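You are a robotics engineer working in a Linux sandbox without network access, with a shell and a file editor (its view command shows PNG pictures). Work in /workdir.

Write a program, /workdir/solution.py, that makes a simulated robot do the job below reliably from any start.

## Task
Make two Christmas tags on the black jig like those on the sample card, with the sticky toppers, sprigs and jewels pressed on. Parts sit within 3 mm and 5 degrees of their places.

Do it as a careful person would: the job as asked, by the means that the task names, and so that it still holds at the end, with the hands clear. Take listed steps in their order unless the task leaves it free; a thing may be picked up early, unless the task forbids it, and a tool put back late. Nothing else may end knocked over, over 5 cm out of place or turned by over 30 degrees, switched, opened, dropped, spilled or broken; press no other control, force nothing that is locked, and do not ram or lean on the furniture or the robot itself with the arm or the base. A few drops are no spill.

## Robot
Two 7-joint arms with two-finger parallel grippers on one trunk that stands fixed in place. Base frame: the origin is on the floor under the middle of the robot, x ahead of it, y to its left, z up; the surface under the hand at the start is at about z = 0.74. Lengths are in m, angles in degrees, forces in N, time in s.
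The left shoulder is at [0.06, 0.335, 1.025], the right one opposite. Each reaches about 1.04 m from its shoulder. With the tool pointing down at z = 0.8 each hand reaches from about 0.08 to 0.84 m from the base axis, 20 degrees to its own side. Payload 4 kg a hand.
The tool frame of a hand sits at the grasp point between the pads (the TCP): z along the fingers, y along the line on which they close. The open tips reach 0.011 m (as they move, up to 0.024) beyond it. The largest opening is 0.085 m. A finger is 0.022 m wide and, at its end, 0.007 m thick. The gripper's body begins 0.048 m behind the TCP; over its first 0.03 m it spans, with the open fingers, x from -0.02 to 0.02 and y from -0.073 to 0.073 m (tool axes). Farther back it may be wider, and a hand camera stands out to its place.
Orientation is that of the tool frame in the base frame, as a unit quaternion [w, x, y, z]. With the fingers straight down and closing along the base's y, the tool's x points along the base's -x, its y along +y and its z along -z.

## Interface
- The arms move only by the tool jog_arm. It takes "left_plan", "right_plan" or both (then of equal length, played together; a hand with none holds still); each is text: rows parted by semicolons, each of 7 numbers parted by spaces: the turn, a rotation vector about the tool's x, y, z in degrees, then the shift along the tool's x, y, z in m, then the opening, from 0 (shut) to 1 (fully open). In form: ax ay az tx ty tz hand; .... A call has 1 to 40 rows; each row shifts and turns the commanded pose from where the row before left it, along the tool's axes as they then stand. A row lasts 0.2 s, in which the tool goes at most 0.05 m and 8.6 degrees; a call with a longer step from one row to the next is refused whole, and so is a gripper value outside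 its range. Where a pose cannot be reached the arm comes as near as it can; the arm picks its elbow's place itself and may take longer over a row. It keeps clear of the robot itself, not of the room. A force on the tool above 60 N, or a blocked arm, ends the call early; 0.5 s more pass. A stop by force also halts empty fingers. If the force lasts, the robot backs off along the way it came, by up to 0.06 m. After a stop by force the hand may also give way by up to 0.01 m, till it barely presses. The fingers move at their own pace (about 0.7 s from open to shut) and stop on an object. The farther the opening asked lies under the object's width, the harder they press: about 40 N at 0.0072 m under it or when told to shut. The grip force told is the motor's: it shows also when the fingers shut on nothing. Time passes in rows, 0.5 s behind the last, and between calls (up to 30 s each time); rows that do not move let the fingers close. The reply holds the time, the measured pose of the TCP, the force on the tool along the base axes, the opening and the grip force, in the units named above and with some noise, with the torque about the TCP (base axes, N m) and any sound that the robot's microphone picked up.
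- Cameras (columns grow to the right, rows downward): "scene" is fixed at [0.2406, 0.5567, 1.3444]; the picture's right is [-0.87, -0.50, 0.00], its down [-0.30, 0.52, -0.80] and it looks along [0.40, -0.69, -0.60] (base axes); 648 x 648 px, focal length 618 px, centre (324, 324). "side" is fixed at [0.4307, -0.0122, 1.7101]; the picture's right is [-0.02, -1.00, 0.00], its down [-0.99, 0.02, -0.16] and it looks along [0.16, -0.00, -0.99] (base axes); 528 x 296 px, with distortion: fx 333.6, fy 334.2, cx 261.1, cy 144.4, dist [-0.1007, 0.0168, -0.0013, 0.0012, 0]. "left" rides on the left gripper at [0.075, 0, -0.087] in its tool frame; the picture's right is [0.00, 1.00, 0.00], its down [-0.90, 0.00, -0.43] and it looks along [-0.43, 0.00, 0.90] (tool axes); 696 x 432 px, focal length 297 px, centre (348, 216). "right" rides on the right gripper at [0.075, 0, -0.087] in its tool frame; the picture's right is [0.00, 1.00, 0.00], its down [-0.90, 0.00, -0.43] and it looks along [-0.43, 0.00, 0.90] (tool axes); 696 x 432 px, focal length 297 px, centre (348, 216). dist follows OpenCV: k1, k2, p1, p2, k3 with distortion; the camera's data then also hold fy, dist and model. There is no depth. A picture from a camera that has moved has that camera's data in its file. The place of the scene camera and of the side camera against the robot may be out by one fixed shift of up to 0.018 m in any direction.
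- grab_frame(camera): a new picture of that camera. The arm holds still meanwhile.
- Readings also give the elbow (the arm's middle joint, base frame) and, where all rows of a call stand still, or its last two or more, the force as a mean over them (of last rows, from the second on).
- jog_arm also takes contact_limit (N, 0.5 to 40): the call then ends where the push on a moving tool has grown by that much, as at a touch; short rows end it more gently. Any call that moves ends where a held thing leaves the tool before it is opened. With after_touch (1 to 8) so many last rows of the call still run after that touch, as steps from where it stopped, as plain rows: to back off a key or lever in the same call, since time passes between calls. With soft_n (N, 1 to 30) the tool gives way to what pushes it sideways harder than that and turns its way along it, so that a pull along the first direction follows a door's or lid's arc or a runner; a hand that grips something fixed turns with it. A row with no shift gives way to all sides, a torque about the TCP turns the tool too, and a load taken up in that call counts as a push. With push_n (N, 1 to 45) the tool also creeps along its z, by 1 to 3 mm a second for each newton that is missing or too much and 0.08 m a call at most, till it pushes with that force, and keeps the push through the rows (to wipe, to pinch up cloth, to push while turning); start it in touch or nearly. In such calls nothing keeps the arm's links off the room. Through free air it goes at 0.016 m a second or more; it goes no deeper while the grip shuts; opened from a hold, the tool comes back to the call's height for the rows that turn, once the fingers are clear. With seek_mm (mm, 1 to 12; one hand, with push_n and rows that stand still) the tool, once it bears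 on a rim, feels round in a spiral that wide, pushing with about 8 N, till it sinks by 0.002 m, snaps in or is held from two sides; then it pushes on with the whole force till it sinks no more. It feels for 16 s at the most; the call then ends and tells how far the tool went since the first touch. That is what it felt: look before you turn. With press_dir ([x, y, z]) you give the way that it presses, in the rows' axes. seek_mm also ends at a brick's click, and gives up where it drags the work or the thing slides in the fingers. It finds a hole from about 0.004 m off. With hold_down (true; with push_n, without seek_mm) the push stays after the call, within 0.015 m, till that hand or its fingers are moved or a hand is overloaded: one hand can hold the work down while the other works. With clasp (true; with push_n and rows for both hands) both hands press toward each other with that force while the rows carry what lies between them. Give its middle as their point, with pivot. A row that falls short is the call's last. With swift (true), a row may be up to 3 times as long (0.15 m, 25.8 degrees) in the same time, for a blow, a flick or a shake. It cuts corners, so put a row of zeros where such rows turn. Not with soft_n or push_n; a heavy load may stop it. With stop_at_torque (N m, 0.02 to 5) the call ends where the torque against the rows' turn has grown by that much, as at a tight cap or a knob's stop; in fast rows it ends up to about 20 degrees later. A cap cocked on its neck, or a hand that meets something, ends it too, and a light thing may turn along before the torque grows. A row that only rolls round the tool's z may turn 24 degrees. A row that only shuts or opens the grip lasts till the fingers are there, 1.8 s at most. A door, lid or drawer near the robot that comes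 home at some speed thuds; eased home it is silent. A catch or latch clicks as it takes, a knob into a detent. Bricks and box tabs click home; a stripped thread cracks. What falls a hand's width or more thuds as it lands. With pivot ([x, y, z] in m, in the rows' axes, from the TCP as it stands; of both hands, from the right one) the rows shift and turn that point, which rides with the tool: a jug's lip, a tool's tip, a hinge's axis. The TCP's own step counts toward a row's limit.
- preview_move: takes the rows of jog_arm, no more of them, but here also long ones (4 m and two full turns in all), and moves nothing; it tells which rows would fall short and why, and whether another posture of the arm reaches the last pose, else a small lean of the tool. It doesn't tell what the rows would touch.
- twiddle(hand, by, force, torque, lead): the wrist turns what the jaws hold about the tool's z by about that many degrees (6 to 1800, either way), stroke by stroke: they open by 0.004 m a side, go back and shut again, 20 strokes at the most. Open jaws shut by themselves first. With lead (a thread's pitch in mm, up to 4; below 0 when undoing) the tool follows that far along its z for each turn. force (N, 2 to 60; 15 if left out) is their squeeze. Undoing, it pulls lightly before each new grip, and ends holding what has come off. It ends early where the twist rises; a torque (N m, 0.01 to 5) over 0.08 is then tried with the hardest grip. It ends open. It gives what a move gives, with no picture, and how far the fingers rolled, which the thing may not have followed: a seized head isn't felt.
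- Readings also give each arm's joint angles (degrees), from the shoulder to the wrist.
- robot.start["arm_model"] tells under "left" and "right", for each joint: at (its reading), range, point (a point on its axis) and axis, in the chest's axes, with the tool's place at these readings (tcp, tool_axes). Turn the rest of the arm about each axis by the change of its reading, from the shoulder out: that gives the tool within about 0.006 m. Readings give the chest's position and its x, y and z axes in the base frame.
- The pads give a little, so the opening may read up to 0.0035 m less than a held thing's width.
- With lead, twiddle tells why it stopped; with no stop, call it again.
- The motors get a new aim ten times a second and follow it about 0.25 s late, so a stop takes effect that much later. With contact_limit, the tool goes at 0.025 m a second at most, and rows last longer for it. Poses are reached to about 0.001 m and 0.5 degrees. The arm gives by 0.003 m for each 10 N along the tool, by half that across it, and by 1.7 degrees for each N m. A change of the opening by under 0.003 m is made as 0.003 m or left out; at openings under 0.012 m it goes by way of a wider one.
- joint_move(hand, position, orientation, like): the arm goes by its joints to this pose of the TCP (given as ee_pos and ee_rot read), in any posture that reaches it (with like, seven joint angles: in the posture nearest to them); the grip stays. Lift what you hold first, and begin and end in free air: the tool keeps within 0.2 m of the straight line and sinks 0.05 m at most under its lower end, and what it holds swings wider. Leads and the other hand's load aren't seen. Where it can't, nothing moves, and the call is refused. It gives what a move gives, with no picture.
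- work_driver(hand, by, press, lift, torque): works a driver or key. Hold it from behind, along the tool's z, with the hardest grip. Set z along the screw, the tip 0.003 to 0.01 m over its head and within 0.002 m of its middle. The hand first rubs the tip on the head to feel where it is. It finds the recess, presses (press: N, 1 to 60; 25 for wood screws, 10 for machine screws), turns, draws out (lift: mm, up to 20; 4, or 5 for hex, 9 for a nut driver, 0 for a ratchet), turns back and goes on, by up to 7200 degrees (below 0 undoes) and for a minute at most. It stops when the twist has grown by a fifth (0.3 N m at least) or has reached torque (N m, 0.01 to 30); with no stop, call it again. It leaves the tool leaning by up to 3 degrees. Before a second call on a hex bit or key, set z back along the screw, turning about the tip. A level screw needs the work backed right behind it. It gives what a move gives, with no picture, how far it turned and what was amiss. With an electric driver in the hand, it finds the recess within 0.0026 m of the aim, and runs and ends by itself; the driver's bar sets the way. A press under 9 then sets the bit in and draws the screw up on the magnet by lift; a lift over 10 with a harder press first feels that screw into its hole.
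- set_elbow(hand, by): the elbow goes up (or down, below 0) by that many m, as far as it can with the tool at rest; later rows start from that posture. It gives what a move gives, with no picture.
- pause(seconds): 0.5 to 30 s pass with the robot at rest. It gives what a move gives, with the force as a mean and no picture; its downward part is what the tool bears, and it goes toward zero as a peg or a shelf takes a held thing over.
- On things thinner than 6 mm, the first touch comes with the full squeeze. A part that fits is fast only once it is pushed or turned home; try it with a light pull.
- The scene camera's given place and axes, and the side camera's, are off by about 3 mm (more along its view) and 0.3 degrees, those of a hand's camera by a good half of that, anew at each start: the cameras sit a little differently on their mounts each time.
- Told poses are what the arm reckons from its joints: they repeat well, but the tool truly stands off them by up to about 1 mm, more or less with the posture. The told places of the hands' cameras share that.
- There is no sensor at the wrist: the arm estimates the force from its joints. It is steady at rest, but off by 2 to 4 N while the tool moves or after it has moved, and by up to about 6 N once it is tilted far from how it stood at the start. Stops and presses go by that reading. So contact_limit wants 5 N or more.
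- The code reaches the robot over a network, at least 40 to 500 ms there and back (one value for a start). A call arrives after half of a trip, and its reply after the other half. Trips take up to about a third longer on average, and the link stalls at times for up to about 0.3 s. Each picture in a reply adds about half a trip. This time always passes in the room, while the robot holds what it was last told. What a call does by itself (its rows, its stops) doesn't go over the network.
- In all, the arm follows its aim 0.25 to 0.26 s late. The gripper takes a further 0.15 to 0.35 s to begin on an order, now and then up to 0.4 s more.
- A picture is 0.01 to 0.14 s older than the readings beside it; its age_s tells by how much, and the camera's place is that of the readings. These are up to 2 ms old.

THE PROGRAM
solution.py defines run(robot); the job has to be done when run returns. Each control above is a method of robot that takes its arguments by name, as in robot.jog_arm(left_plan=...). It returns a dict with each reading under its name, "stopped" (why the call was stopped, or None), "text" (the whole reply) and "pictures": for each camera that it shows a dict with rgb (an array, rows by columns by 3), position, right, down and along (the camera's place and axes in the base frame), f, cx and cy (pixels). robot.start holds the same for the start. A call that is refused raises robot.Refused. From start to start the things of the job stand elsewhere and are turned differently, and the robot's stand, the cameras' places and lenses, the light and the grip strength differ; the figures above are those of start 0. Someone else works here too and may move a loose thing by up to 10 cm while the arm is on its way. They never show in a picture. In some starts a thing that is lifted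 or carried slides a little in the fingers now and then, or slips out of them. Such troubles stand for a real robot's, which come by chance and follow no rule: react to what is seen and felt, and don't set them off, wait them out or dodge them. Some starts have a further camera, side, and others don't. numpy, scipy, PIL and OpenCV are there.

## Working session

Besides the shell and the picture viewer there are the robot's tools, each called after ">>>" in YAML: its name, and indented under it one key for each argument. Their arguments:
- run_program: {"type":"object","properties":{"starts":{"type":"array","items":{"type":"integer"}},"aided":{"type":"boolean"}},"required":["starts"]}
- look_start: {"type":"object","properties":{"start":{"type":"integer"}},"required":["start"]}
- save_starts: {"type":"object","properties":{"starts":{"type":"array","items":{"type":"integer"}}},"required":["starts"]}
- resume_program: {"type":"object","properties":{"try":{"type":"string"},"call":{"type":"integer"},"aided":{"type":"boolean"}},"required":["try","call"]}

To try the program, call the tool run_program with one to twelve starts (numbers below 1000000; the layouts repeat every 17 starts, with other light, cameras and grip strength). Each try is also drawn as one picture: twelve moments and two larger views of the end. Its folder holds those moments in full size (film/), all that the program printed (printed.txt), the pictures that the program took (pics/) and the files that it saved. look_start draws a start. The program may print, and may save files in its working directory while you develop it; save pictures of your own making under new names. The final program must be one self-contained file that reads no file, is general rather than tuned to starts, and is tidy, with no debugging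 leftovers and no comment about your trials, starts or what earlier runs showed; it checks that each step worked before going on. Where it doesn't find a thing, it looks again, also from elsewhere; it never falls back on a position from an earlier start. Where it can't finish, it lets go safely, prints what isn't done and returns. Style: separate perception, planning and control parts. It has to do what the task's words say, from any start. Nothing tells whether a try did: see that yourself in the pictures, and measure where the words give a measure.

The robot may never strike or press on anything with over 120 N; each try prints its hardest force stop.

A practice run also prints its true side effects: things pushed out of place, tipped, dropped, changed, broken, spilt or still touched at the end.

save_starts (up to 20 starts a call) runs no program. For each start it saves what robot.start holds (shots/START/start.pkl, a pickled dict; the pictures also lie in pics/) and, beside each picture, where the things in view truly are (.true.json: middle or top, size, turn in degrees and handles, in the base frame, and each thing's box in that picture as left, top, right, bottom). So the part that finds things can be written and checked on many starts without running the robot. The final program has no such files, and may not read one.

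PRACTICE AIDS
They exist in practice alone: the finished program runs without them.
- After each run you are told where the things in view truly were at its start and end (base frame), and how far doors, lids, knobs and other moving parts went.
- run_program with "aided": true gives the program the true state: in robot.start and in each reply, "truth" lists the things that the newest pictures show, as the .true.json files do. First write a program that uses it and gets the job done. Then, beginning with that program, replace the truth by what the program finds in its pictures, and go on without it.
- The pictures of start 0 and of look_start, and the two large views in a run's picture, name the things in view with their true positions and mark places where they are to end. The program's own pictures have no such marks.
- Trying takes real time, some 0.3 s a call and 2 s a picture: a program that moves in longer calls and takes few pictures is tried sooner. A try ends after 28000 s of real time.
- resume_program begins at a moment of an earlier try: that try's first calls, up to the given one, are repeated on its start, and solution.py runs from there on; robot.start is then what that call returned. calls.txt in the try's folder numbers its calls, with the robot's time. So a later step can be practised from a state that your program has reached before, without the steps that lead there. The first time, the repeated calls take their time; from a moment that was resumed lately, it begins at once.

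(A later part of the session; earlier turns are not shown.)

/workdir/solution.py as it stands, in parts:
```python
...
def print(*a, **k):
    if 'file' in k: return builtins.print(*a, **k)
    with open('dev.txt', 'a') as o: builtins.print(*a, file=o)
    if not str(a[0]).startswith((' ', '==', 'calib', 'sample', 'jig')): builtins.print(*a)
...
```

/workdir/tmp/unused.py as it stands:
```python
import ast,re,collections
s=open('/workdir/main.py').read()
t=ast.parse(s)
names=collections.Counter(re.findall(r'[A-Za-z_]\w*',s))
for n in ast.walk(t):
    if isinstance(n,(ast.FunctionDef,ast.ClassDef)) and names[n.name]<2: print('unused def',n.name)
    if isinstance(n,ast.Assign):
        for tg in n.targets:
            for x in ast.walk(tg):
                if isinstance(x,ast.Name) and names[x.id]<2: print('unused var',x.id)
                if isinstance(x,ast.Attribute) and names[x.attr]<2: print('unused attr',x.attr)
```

```bash
cd /workdir && cp -r src tmp/src_v13 && ./build.sh && awk 'length>120' src/*.py; ./py tmp/unused.py; wc -l solution.py src/*.py; ls runs | tail -3; cat build.sh
```

```text
unused def __str__
  2166 solution.py
   115 src/a_head.py
   134 src/b_perception.py
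   669 src/c_models.py
   309 src/d_planning.py
   318 src/e_control.py
   621 src/f_job.py
  4332 total
089_start36
090_start36
091_start59
#!/bin/bash
cd /workdir; cat src/[a-h]_*.py > main.py
cp main.py solution.py
if [ -n "$1" ]; then cat "$1" >> solution.py; fi
```

```bash
cd /workdir && ./py -c "import solution; print('ok')" && grep -n -i "start[0-9]\|trial\|debug\|truth\|open(" solution.py | head; cat src/a_head.py; cat src/f_job.py
```

```text
ok
"""Make two Christmas tags on the jig, like those on the sample card.

The hand cameras find the jig, the sample and the loose parts by matching drawings of them.
The places of the trimmings are read off the sample. The tags go on the jig's pins, then the
sprigs, toppers and jewels are set on them and pressed down, as the leaflet shows.

A pose of a flat thing is [x, y, z of its underside, yaw in radians] in the base frame; that of
a fallen one goes on with its tilts about y and x.
A thing's own x runs toward the tag's hole. Drawings are in mm, all else is in m.
"""
import itertools
from contextlib import suppress
from dataclasses import dataclass

import cv2
import numpy as np
from scipy import ndimage
from scipy.interpolate import CubicSpline
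from scipy.spatial import cKDTree
from scipy.spatial.transform import Rotation

MM = 0.001
UP = np.array([0.0, 0.0, 1.0])

# The arms and grippers.
SHOULDER = np.array([0.06, 0.335, 1.025])
WRIST_TO_TCP = 0.3095
WRIST_REACH = 0.721
ELBOW_OUT = [-45, 28, -62, 98, 25, 75, 125]
SQUEEZE = 4.5 * MM
MAX_OPENING = 85 * MM
FINGER_HALF_WIDTH = 11 * MM
FINGER_THICKNESS = 7.5 * MM
FINGER_TAPER = 0.4  # by how much a finger thickens on its way up from the tip

# Each hand's heights are shifted so that the table lies at TABLE. The others count from there.
TABLE = 0.74
CARD_TOP = 2 * MM
PLATE_TOP = 8.2 * MM
BOARD_TOP = 14 * MM
PAD_TOP = 16 * MM
PEDESTAL_TOP = 22 * MM

# The jig: two pads, each with a pin for the tag's hole and two guide pins (x, y, radius).
PAD_OFFSET = 43 * MM
PIN_TOP = 22 * MM
PAD_PINS = MM * np.array([(45, 0, 2.3), (-47, 32.2, 2.5), (-47, -32.2, 2.5)])

PLACE_TOLERANCE = 3 * MM
TURN_TOLERANCE = np.radians(5)


class Trouble(Exception):
    """A step did not work."""


# --------------------------------------------------------------------------------------
# Geometry
# --------------------------------------------------------------------------------------

def wrap(angle):
    return (angle + np.pi) % (2 * np.pi) - np.pi


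def turn(yaw):
    cos, sin = np.cos(yaw), np.sin(yaw)
    return np.array([[cos, -sin, 0], [sin, cos, 0], [0, 0, 1]])


def compose(frame, local):
    """The pose that lies at local within frame."""
    return np.r_[frame[:3] + turn(frame[3]) @ np.asarray(local[:3], float), wrap(frame[3] + local[3])]


def relative(frame, pose):
    """Where pose lies within frame."""
    return np.r_[turn(-frame[3]) @ (pose[:3] - frame[:3]), wrap(pose[3] - frame[3])]


def inverse(pose):
    return relative(pose, np.zeros(4))


def spread(poses, points):
    """Points (n, 3) of a thing, for each of k poses of it, in the base frame: (k, n, 3)."""
    poses = np.atleast_2d(poses)
    angles = np.pad(poses[:, 3:], ((0, 0), (0, 6 - poses.shape[1])))
    return poses[:, None, :3] + points @ Rotation.from_euler("zyx", angles).inv().as_matrix()


def is_level(pose):
    return np.linalg.norm(pose[4:]) < np.radians(5)


def apart(first, second):
    """Horizontal distance between two poses or points."""
    return float(np.hypot(first[0] - second[0], first[1] - second[1]))


def misfit(error):
    """The size of a pose error as a share of what the task allows."""
    return max(np.hypot(error[0], error[1]) / PLACE_TOLERANCE, abs(error[3]) / TURN_TOLERANCE)


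def tip_reach(opening):
    """How far the fingertips stand out beyond the TCP."""
    return MM * np.interp(opening / MM, [0, 12, 22, 35, 50, 58, 70, 85],
                          [24.0, 24.2, 23.9, 23.2, 21.0, 19.4, 16.3, 10.7])


def tip_drop(opening, pitch):
    """How far the fingertips' lowest corner lies under the TCP."""
    return tip_reach(opening) * np.cos(pitch) + FINGER_HALF_WIDTH * abs(np.sin(pitch))


# --------------------------------------------------------------------------------------
# The job
# --------------------------------------------------------------------------------------

PRESS_FORCE = 5.5
DAB = 0.65  # a press can shear the glue off again, so a dab with this share of its force follows it
PEELS = np.radians([(15, 0), (-15, 0), (0, 25), (24, 0), (0, 40), (-24, 0), (0, 60)] * 2)  # rocks and twists
TRIES = 10
BENCH_DEPTH = 0.26  # beyond the jig's middle stand the leaflets
CARRY_HEIGHT = TABLE + 0.036
SEARCH_SPOTS = [(0.04, 0.19), (0.1, 0.27), (-0.04, 0.27), (0.04, 0.08), (-0.08, 0.12), (0.04, -0.05), (0.04, -0.19)]
SAMPLE_TAGS = {RAINBOW_TAG: [0.006, 0.043, CARD_TOP, 0], BURGUNDY_TAG: [0.006, -0.043, CARD_TOP, 0]}
SAMPLE_STATIONS = [(180, 0, 0, 0.09), (0, 0.03, 0, 0.06), (0, 0, 0, 0.09), (180, 0, 0.04, 0.09), (0, 0, 0.04, 0.07),
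                   (0, 0, -0.04, 0.07), (180, 0, -0.04, 0.09)]
NUDGES = MM * np.array([(0, 0), (0, 1), (0, -1), (1, 0), (-1, 0), (0, 0), (0, 1.5), (0, -1.5)])
BARE_SPOT = [-0.15, 0, PEDESTAL_TOP]  # over the free bench before the jig
BOARD_MIDDLE = np.array([-0.015, 0.02, 0, 0])  # a bare spot on the left board
BOARD_DRAG = 0.017    # outward, and twice at most
PAST_THE_JIG = 0.062  # a tag whose middle lies this far ahead of the jig's can be taken by its end
BRUSH_HEIGHT = 11 * MM  # of the fingertips over a tag's underside
BRUSH_OPENING = 20 * MM
CLOSE_STATIONS = [(0.07, np.pi / 2), (0, np.pi / 2), (0, 0)]  # the hand's way out from a part, and its yaw
LEVELS = TABLE + np.array([PEDESTAL_TOP, 11 * MM, 0])
LOOSE_SHAPES = list(dict.fromkeys(part.shape for part in TAGS + sum(TRIMMINGS.values(), [])))


@dataclass(eq=False)
class Task:
    """One part to put in its place: a tag on its pad, or a trimming on its tag."""
    part: Part
    base: "Task"                # the task of the tag under it; None for a tag
    place: np.ndarray           # in the frame of the tag, or of the jig
    sample: np.ndarray          # where its like lies on the sample card
    pose: np.ndarray = None     # where it lies, once it is in its place
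    left_at: np.ndarray = None  # where a hand last had it
    snags: tuple = ()           # spots where the fingers could not go down beside it
    failures: int = 0
    laid: bool = False
    pressed: bool = False

    @property
    def has_footing(self):
        return self.base is None or self.base.laid

    @property
    def settled(self):
        return self.laid and self.has_footing

    @property
    def done(self):
        return self.settled and (self.base is None or self.pressed)

    def __str__(self):
        return self.part.shape.name + (f" on the {self.base}" if self.base else "")


class Job:
    def __init__(self, robot):
        self.robot = robot
        self.arms = {side: Arm(robot, side) for side in (1, -1)}
        self.jig = self.card = None
        self.tasks = []
        self.board_yaw = {1: 0.0, -1: 0.0}
        self.board_drags = {1: 0, -1: 0}

    def arm(self, side):
        """The arm of this side, with the other one out of its way."""
        self.arms[-side].park()
        return self.arms[side]

    def side_of(self, point):
        return 1 if point[1] > self.jig[1] else -1

    def target(self, task):
        return compose(task.base.pose if task.base else self.jig, task.place)

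    # ---- Getting to know the bench ----

    def find_fixture(self, shape, spots):
        """Look down on spots in turn till the shape is seen."""
        for x, y in spots:
            arm = self.arm(1 if y > 0 else -1)
            view = arm.look_from(np.array([x, y, TABLE + 0.22, easy_yaw(arm.side, (x, y))]))
            found = search(shape, view, np.array([x + 0.05, y, TABLE, 0]), 0.22, np.radians(32))
            if found and found[0][1] > SURE:
                return found[0][0]
        raise Trouble(f"the {shape.name} was not found")

    def calibrate(self, arm):
        """Learn the arm's height error by touching a pad, and its camera's place and colour cast
        from views of the jig with the hand turned different ways."""
        pad = compose(self.jig, [0, arm.side * PAD_OFFSET, PAD_TOP + tip_reach(0), 0])
        arm.travel(pad + [0, 0, 0.025, 0], 0)
        if not arm.feel_down(pad[2] - 0.02, step=4 * MM):
            raise Trouble("the jig was not felt")
        arm.rise_to(arm.pose[2] + 3 * MM)
        if not arm.feel_down(arm.pose[2] - 3 * MM - OVERSHOOT):
            raise Trouble("the jig was not felt")
        arm.set_height(arm.pose[2] - pad[2])

        rows, places, yaws = [], [], []
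        for yaw in np.radians([0, 180, 90, 135, 45]):
            view = arm.look_from(self.jig + [0, 0, 0.125, arm.side * yaw])
            pose, _ = track(JIG, view, self.jig, reach=12 * MM, swing=np.radians(3))
            pose = refine(JIG, [view], pose, free_height=True)
            if JIG.quality(view, pose) > SURE:
                rows.append(np.c_[-view.tool[1], np.eye(3)[:, :2]])
                places.append(pose[:3] - TABLE * UP)
                yaws.append(pose[3])
            if len(rows) == 2:
                solution = np.linalg.lstsq(np.vstack(rows), np.concatenate(places), rcond=None)[0]
                arm.mount_error, arm.gains = solution[:3], colour_gains(view, pose)
                self.jig = np.r_[solution[3:], TABLE, np.mean(yaws)]
                return
        raise Trouble("the jig was not seen clearly")

    def read_sample(self, tag):
        """Add the tasks for one tag, with the places that its trimmings have on the sample."""
        kinds = TRIMMINGS[tag.shape]
        guess = compose(self.card, SAMPLE_TAGS[tag.shape])
        arm, views = self.arm(self.side_of(guess)), []
        for yaw, dx, dy, z in SAMPLE_STATIONS:
            views.append(arm.look_from(np.r_[guess[:2] + [dx, dy], TABLE + z, np.radians(yaw)]))
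            found = len(views) > 2 and read_trimmings(tag.shape, [part.shape for part in kinds], views, guess)
            if found:
                sample, poses = found
                base = Task(tag, None, np.array([0, arm.side * PAD_OFFSET, PAD_TOP, 0]), sample)
                self.tasks.append(base)
                self.tasks += [Task(part, base, relative(sample, pose), pose) for part, pose in zip(kinds, poses)]
                return
        raise Trouble(f"the sample of the {tag.shape.name} could not be read")

    def prepare(self):
        for arm in self.arms.values():
            arm.unfold()
        self.jig = self.find_fixture(JIG, [(0.55, -0.02), (0.5, 0.15), (0.5, -0.2), (0.65, 0.1), (0.4, -0.05)])
        spots = self.jig[:2] + [(0.08, 0), (0.08, 0.08), (0.08, -0.08), (0, 0.2), (0, -0.2)]
        self.card = self.find_fixture(SAMPLE_CARD, spots)
        for tag in TAGS:
            self.calibrate(self.arm(self.side_of(compose(self.card, SAMPLE_TAGS[tag.shape]))))
            self.read_sample(tag)

    # ---- Finding a loose part ----

    def settled_things(self):
        """Shapes and poses of the sample's parts and of those in their places."""
        return ([(task.part.shape, task.sample) for task in self.tasks]
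                + [(task.part.shape, task.pose) for task in self.tasks if task.settled])

    def may_be_loose(self, shape, view, pose):
        """Whether a sighting is on the bench and not of a settled thing of this shape."""
        return relative(self.jig, pose)[0] < BENCH_DEPTH and all(
            apart(along_sight(view, shape, pose, place[2]), place) > 6 * MM
            for other, place in self.settled_things() if other.name == shape.name)

    def is_clear(self, pose):
        """Whether a pose lies outside all settled trimmings."""
        trimmings = [(other, place) for other, place in self.settled_things()
                     if not other.is_large and pose[2] < place[2] + 3 * MM]
        return bool(np.all(np.linalg.norm(footprints(trimmings) - pose[:2], axis=1) >= 2 * MM))

    def is_on_jig(self, pose):
        return JIG.spans(self.jig, pose)

    def is_raised(self, pose):
        """Whether a part at pose is on a pedestal."""
        return not self.is_on_jig(pose) and pose[2] > LEVELS[:2].mean()

    def stations(self, task, side):
        """Hand poses to look for a part from, each with the radius to search."""
        if task.left_at is not None:
            for yaw in (0, np.pi / 2):
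                yield np.r_[task.left_at[:2], TABLE + 0.11, yaw], 0.08
        for x, y in SEARCH_SPOTS:
            yield np.r_[compose(self.jig, [x, side * y, 0, 0])[:2], TABLE + 0.15, np.pi / 2], 0.2

    def sightings(self, task):
        """Yield (arm, view, pose) wherever the part seems to lie, looking from more and more
        places: first for one on its pedestal, then for one that fell."""
        side, front, tried = self.side_of(self.target(task)), task.part.shape, []
        passes = [(front, LEVELS[:1], np.radians(24), SURE), (front, LEVELS, np.pi, LIKELY)]
        if front.back and task.failures:
            passes.append((front.back, LEVELS, np.pi, SURE))
        for spot, radius in self.stations(task, side):
            arm = self.arm(side if abs(spot[1] - self.jig[1]) < 0.06 else self.side_of(spot))
            view = arm.look_from(spot * [1, 1, 1, arm.side])
            for shape, levels, yaw_range, enough in passes:
                found = [item for z in levels
                         for item in search(shape, view, np.r_[spot[:2], z, self.board_yaw[side]], radius, yaw_range, 8)
                         if item[1] > enough and self.may_be_loose(shape, view, item[0])]
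                for pose, _ in sorted(found, key=lambda item: -item[1])[:2]:
                    if all(apart(along_sight(view, shape, pose, place[2]), place) > 8 * MM for place in tried):
                        tried.append(pose)
                        yield arm, view, pose

    def neighbours(self, view, shape, pose):
        """Shapes and poses of the parts on pedestals round a shape at pose."""
        middle = np.r_[pose[:2], LEVELS[0], self.board_yaw[self.side_of(pose)]]
        return [(other, place) for other in LOOSE_SHAPES for place, quality in search(other, view, middle, 0.09)
                if quality > SURE and self.is_raised(place) and self.may_be_loose(other, view, place)
                and apart(along_sight(view, other, place, pose[2]), pose) > shape.radius / 2 + 6 * MM]

    def find_board(self, side):
        spots = [compose(self.jig, [x, side * y, 0, 0])[:2] for x, y in ((0.02, 0.19), (-0.04, 0.25), (0.08, 0.25))]
        return self.find_fixture(BOARDS[side], spots)

    def obstacles(self, task):
        """Points that cover the jig's pins and the other trimmings that are in their places."""
        laid = [(other.part.shape, other.pose) for other in self.tasks
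                if other.base and other.settled and other is not task]
        return footprints([(JIG, self.jig), *laid], TABLE + PAD_TOP + 1 * MM)

    def first_in_reach(self, arm, plans, ends):
        """The first of plans with which the arm can go down to the part at all of ends(plan), or None."""
        refused = []
        for plan in plans:
            tcps = [compose(end, plan.grip.pose) for end in ends(plan)]
            yaws = np.array([plan.grip.pitch] + [tcp[3] for tcp in tcps])
            if any(np.abs(wrap(yaws - other)).max() < np.radians(10) for other in refused):
                continue
< truncated lines 337-431 >
...e:
            shifts = [(BARE_SPOT[0] - x, 0), (0, -0.3 * y)]
        touch = plan_press(shape, side, pose[:4], footprints(things, pose[2] + shape.height))
        legs = [np.r_[turn(self.jig[3]) @ [*shift, 0], 0] for shift in shifts]
        return touch and Drag(touch, 0, start=pose[:4], legs=legs)

    def stand_aside(self, arm, plan, pose):
        """Go to where the part is seen from another angle than from right over it."""
        tcp = compose(np.r_[pose[:2], LEVELS[0] + 0.042, pose[3] + plan.spin], plan.grip.pose)
        ways = [compose(tcp, [0, dy, 0, 0]) for dy in (-0.055, 0.055)]
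        arm.travel(min(ways, key=lambda way: apart(way, SHOULDER * [1, arm.side, 1])), MAX_OPENING)

    def hover(self, arm, plan, pose):
        """Bring the opened fingers over a part, clear of anything on a pedestal."""
        tcp = compose(np.r_[pose[:2], LEVELS[0] + 0.02 + plan.grip.depth, pose[3] + plan.spin], plan.grip.pose)
        arm.opening = min(plan.grip.width + 2 * plan.gap, MAX_OPENING)
        if apart(tcp, arm.pose) > 5 * MM or abs(wrap(tcp[3] - arm.pose[3])) > np.radians(10):
            arm.move(*arm.route(tcp, plan.grip.pitch, tcp[2] + 0.02))
        else:
            arm.move((tcp, plan.grip.pitch))

    # ---- Handling a part ----

    def find(self, task):
        """An arm that has seen the part from close by, the part's pose, and a plan for it."""
        for arm, view, guess in self.sightings(task):
            undisturbed = task.left_at is None and self.is_raised(guess)
            found = (undisturbed and self.approach(arm, task, view, guess)) or self.examine(arm, task, guess)
            if found:
                return arm, *found
        task.failures += 2
        if task.base and task.left_at is not None:
            self.brush(task.base)
        raise Trouble("it was not found within reach")

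    def brush(self, tag):
        """Pass the fingers along a tag, just over its trimmings, to topple one that stands on its edge."""
        arm = self.arm(self.side_of(tag.pose))
        start, end = (compose(tag.pose, [x, 0, BRUSH_HEIGHT + tip_reach(BRUSH_OPENING), 0]) for x in (-0.065, 0.045))
        pitch = least_pitch(arm.side, end)
        start[2] = end[2] = tag.pose[2] + BRUSH_HEIGHT + tip_drop(BRUSH_OPENING, pitch)
        arm.travel(start + [0, 0, 0.02, 0], BRUSH_OPENING)
        arm.move((start, pitch), step=4 * MM)
        arm.shift(end - start, 4 * MM)

    def seize(self, arm, task, pose, plan):
        """Grip the part that lies at pose. The plan's grip becomes the grip as it came to be."""
        grip, rescue = plan.grip, isinstance(plan, Rescue)
        raised = self.is_raised(pose) and not rescue
        if raised and task.part.shape.symmetry == 1 and task.left_at is None:
            self.board_yaw[arm.side] = pose[3]
        self.hover(arm, plan, pose)
        task.left_at = pose = pose + [0, 0, 0, plan.spin]
        tcp = compose(pose, grip.pose)
        clear = max(pose[2] + task.part.shape.height, TABLE + PAD_TOP) + (10 if rescue else 5) * MM
        arm.feel_down(clear + tip_drop(grip.width, grip.pitch), step=4 * MM)
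        arm.settle(np.r_[tcp[:2], arm.pose[2], tcp[3]], 0.6 * MM)
        if raised:
            stopped = arm.feel_down(tcp[2], step=2 * MM)
            excess = (arm.pose[2] - tcp[2]) * stopped
        else:
            stopped = arm.feel_down(tcp[2] - OVERSHOOT)
            excess = arm.tip_height - pose[2] - rescue * grip.clearance
            if stopped and excess > -2.5 * MM and not rescue:
                pose[2], tcp[2] = pose[2] + excess, tcp[2] + excess
        task.snags += (finger_middles(arm.pose, arm.width),)
        if excess > 2.2 * MM:
            raise Trouble("the fingers met something on the way down")
        if raised or (task.base and not rescue):
            arm.settle(tcp, 0.5 * MM)
        if not arm.grasp(grip.width, 6 * MM * rescue):
            raise Trouble("the fingers did not close on it")
        task.snags, grip.pose = (), relative(pose, arm.pose)
        if task.base and self.is_on_jig(pose) and pose[2] > TABLE + PAD_TOP:
            arm.wiggle()

    def sight_in_hand(self, arm, task, grip):
        """The grip as it is seen to be now; as it was made, if the part can't be made out.
        Notes where the tag under the part lies."""
        view, gripped = arm.look(), compose(arm.pose, inverse(grip.pose))
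        if task.base:
            self.sight_tag(task.base, view)
        floor = min(self.target(task)[2], gripped[2])
        pose, quality = track_held(task.part.shape.in_hand, view, gripped, arm.pose[3], floor)
        return Grip(relative(pose, arm.pose), grip.pitch, grip.width) if quality > LIKELY else grip

    def lay(self, arm, task, plan):
        """Carry the held part to its place, line it up by sight and lower it till it touches."""
        stand_off = plan.grip.depth if task.base else 0  # beside a pad there is room for the fingertips
        above = compose(compose(self.target(task), plan.offset), plan.grip.pose) + [0, 0, stand_off + 11 * MM, 0]
        carry = CARRY_HEIGHT + plan.grip.depth + plan.grip.pose[2]
        arm.move(*arm.route(above, plan.grip.pitch, carry), step=0.02)
        grip = self.sight_in_hand(arm, task, plan.grip)
        for nudge in NUDGES:
            offset = plan.offset + np.r_[turn(grip.pose[3]) @ [*nudge, 0], 0]
            tcp = compose(compose(self.target(task), offset), grip.pose) + [0, 0, stand_off, 0]
            arm.settle(tcp + [0, 0, 8.5 * MM, 0])
            if task.base and not arm.feel_down(tcp[2] + 3 * MM, step=2 * MM):
                arm.settle(np.r_[tcp[:2], arm.pose[2], tcp[3]])
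            arm.feel_down(tcp[2] - OVERSHOOT)
            grip = self.sight_in_hand(arm, task, plan.grip)
            error = relative(compose(self.target(task), offset), compose(arm.pose, inverse(grip.pose)))
            if error[2] < stand_off + 2 * MM:
                if task.base and misfit(error) > 0.6:
                    tcp = compose(compose(self.target(task), offset), grip.pose)
                    arm.settle(np.r_[tcp[:2], arm.pose[2], tcp[3]])
                return
            arm.rise_to(tcp[2] + 8.5 * MM)
        raise Trouble("it would not go down in its place")

    def unsettle(self, tag):
        """Note that the trimmings on this tag may be knocked loose and want pressing again."""
        for task in self.tasks:
            if task.base is tag:
                task.pressed = False

    def set_straight(self, arm, task, plan):
        """Put a fallen part that is held down on its spot. To turn it over, it changes hands."""
        arm.rest_place, task.left_at = (compose(plan.spot, plan.grip.pose), plan.grip.pitch), plan.spot
        if plan.turn_over:
            giver, arm = arm, self.arms[-arm.side]
            arm.take_over(giver, *cross_grip(task.part.shape.back, plan.grip), plan.spot[:3])
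        arm.put_down()

    def drag(self, arm, plan):
        self.hover(arm, plan, plan.start)
        arm.feel_down(compose(plan.start, plan.grip.pose)[2] - OVERSHOOT, step=2 * MM)
        arm.bear_down(arm.pose[2], 4)
        for leg in plan.legs:
            if arm.shift(leg, 4 * MM, force=15):
                break
        arm.ease_off(0.01)

    def put_on(self, task):
        arm, pose, plan = self.find(task)
        self.unsettle(task.base or task)
        if isinstance(plan, Drag):
            task.left_at, task.snags = pose + sum(plan.legs), ()
            self.drag(arm, plan)
            raise Trouble("room had to be made round it first")
        self.seize(arm, task, pose, plan)
        if isinstance(plan, Rescue):
            self.set_straight(arm, task, plan)
            raise Trouble("it had to be set straight first")
        self.lay(arm, task, plan)
        arm.release()
        task.left_at = arm.pose

    def stays_behind(self, arm, task, pose, touch, dab=0.0):
        """Lift the fingers off a part that they bear on. Returns whether it is still where it lay."""
        shape, loaded = task.part.shape, arm.look()
        arm.ease_off(4.5 * MM, dab)
        if came_along(shape, pose, (task.base.part.shape, task.base.pose), loaded, arm.look()):
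            return False
        arm.move((overlook(pose, touch), touch.pitch), step=0.01)
        return track(shape, arm.look(), pose)[1] > LIKELY

    def peel_off(self, arm, task, pose, touch):
        """Free the fingers from a part that they have lifted: put it back, then rock or twist them on its top."""
        shape, tcp = task.part.shape, compose(pose, touch.pose)
        top = tcp + [0, 0, shape.height - touch.clearance, 0]
        if arm.width > touch.width + 1 * MM:
            arm.move((tcp, touch.pitch), step=4 * MM)
            arm.set_opening(arm.width + 2 * RELEASE_GAP)
        for rock, twist in PEELS:
            arm.move((top + [0, 0, 1.5 * MM, 0], touch.pitch), step=4 * MM)
            arm.set_opening(0)
            arm.bear_down(top[2], 9)
            if rock:
                arm.rock(rock, min(shape.radius / 2, FINGER_HALF_WIDTH))
            else:
                arm.twist(twist, pose)
            if self.stays_behind(arm, task, pose, touch):
                return

    def press_on(self, task):
        """Press a laid trimming onto its tag from above, and see to it that it stays behind.
        A jewel clings less to fingers that sit astride it, if they are stiff enough for that."""
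        shape, arm = task.part.shape, self.arm(self.side_of(task.base.pose))
        opening = CROWN_OPENING if isinstance(shape, Jewel) and arm.stiff_fingers else 0.0
        touch = plan_press(shape, arm.side, task.pose, self.obstacles(task), opening)
        if touch is None:
            raise Trouble("it is out of reach")
        above = overlook(task.pose, touch)
        arm.rise_to(above[2])
        arm.set_opening(0)  # a narrow opening comes out truest from shut
        arm.opening = opening
        arm.move(*arm.route(above, touch.pitch, above[2]))
        pose, quality = track(shape, arm.look(), task.pose)
        if quality < LIKELY:
            raise Trouble("it is not seen where it was laid")
        tcp = compose(pose, touch.pose)
        arm.move((tcp + [0, 0, 4.5 * MM, 0], touch.pitch), step=0.01)
        arm.settle(tcp + [0, 0, 2.5 * MM, 0], 0.5 * MM)
        arm.bear_down(tcp[2], PRESS_FORCE)
        if arm.splayed:
            arm.stiff_fingers = False
            arm.set_opening(opening + 2 * RELEASE_GAP)
            arm.ease_off(0.01)
            raise Trouble("it pushed the fingers apart")
        if not self.stays_behind(arm, task, pose, touch, DAB):
            self.unsettle(task.base)
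            self.peel_off(arm, task, pose, touch)
            raise Trouble("it clung to the fingers")

    # ---- Checking ----

    def place_views(self, task):
        """Yield views of a task's place from different sides."""
        tag = task.base or task
        middle, arm = (self.target(tag) + self.target(task)) / 2, self.arm(self.side_of(self.target(tag)))
        for dy, yaw in ((0, 0), (0, np.pi / 2), (0.03, 0), (0, np.pi)):
            yield arm.look_from(np.r_[middle[:2] + [0.03 * np.cos(yaw), dy], TABLE + 0.085, arm.side * yaw])

    def sight_tag(self, tag, view):
        """Whether a tag is seen lying flat between its pins. If so, notes where it lies."""
        shape, target = tag.part.shape, self.target(tag)
        pose, quality = track(shape, view, target, reach=3 * MM, swing=np.radians(3))
        free = refine(shape, [view], pose, 0.4 * MM, free_height=True)
        seated = quality > SURE and free[2] < target[2] + 1.9 * MM and misfit(relative(target, pose)) < 0.7
        if seated:
            tag.pose = pose
        return seated

    def inspect(self, task):
        """Look whether the part and its tag are in their places, and note it."""
        tag, errors, tag_seen = task.base or task, [], False
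        for view in self.place_views(task):
            if not self.sight_tag(tag, view):
                continue
            tag_seen = True
            if task is tag:
                break
            pose, quality = track(task.part.shape, view, self.target(task))
            if quality > SURE:
                errors.append(relative(self.target(task), pose))
                if len(errors) > 1 or misfit(errors[0]) < 0.5:
                    break
        tag.laid = tag_seen
        if not tag_seen:
            tag.pose = None
        elif task.base:
            error = np.mean(errors, axis=0) if errors else None
            task.laid = bool(errors) and misfit(error) < (0.7 if task.failures < 3 and not task.laid else 0.85)
            task.pose = compose(self.target(task), error) if task.laid else None
        return tag.laid and task.laid

    # ---- The whole ----

    def advance(self, task):
        """Take a task one step on, and check that step: lay the part, or else press it on."""
        if task.failures and self.inspect(task) and task.done:
            return
        if not task.has_footing:
            raise Trouble("its tag is not on the pins")
        if task.laid:
            self.press_on(task)
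            task.pressed = True
        else:
            self.put_on(task)
        if not self.inspect(task):
            raise Trouble("it is not in its place")

    def let_go(self, task):
        """Put back what a hand still holds, and lift the hands clear."""
        for arm in self.arms.values():
            if arm.held_width is not None:
                with suppress(Trouble, self.robot.Refused):
                    if arm.holding():
                        arm.put_down()
                task.left_at = arm.pose
                arm.release()
            with suppress(Trouble):
                arm.rise_to(arm.CLEAR_HEIGHT)

    def next_task(self):
        """Lay the parts in the leaflet's order, then press them on, tag by tag and the jewels first."""
        waiting = [task for task in self.tasks if task.has_footing and not task.done and task.failures < TRIES]
        to_lay = sorted((task for task in waiting if not task.laid), key=lambda task: task.part.step)
        return next(iter(to_lay + waiting[::-1]), None)

    def work(self):
        self.prepare()
        for task in iter(self.next_task, None):
            try:
                self.advance(task)
            except (Trouble, self.robot.Refused) as trouble:
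                print(f"{task}: {trouble}")
                task.failures += 1
                self.let_go(task)
        for arm in self.arms.values():
            arm.park()

    def run(self):
        try:
            self.work()
        except (Trouble, self.robot.Refused) as trouble:
            print(f"Stopped: {trouble}")
        missing = [str(task) for task in self.tasks if not task.done]
        if sum(task.base is None for task in self.tasks) < len(TAGS):
            print("Not done: both tags")
        else:
            print("Not done: " + ", ".join(missing) if missing else "Both tags are made.")


def run(robot):
    Job(robot).run()
```

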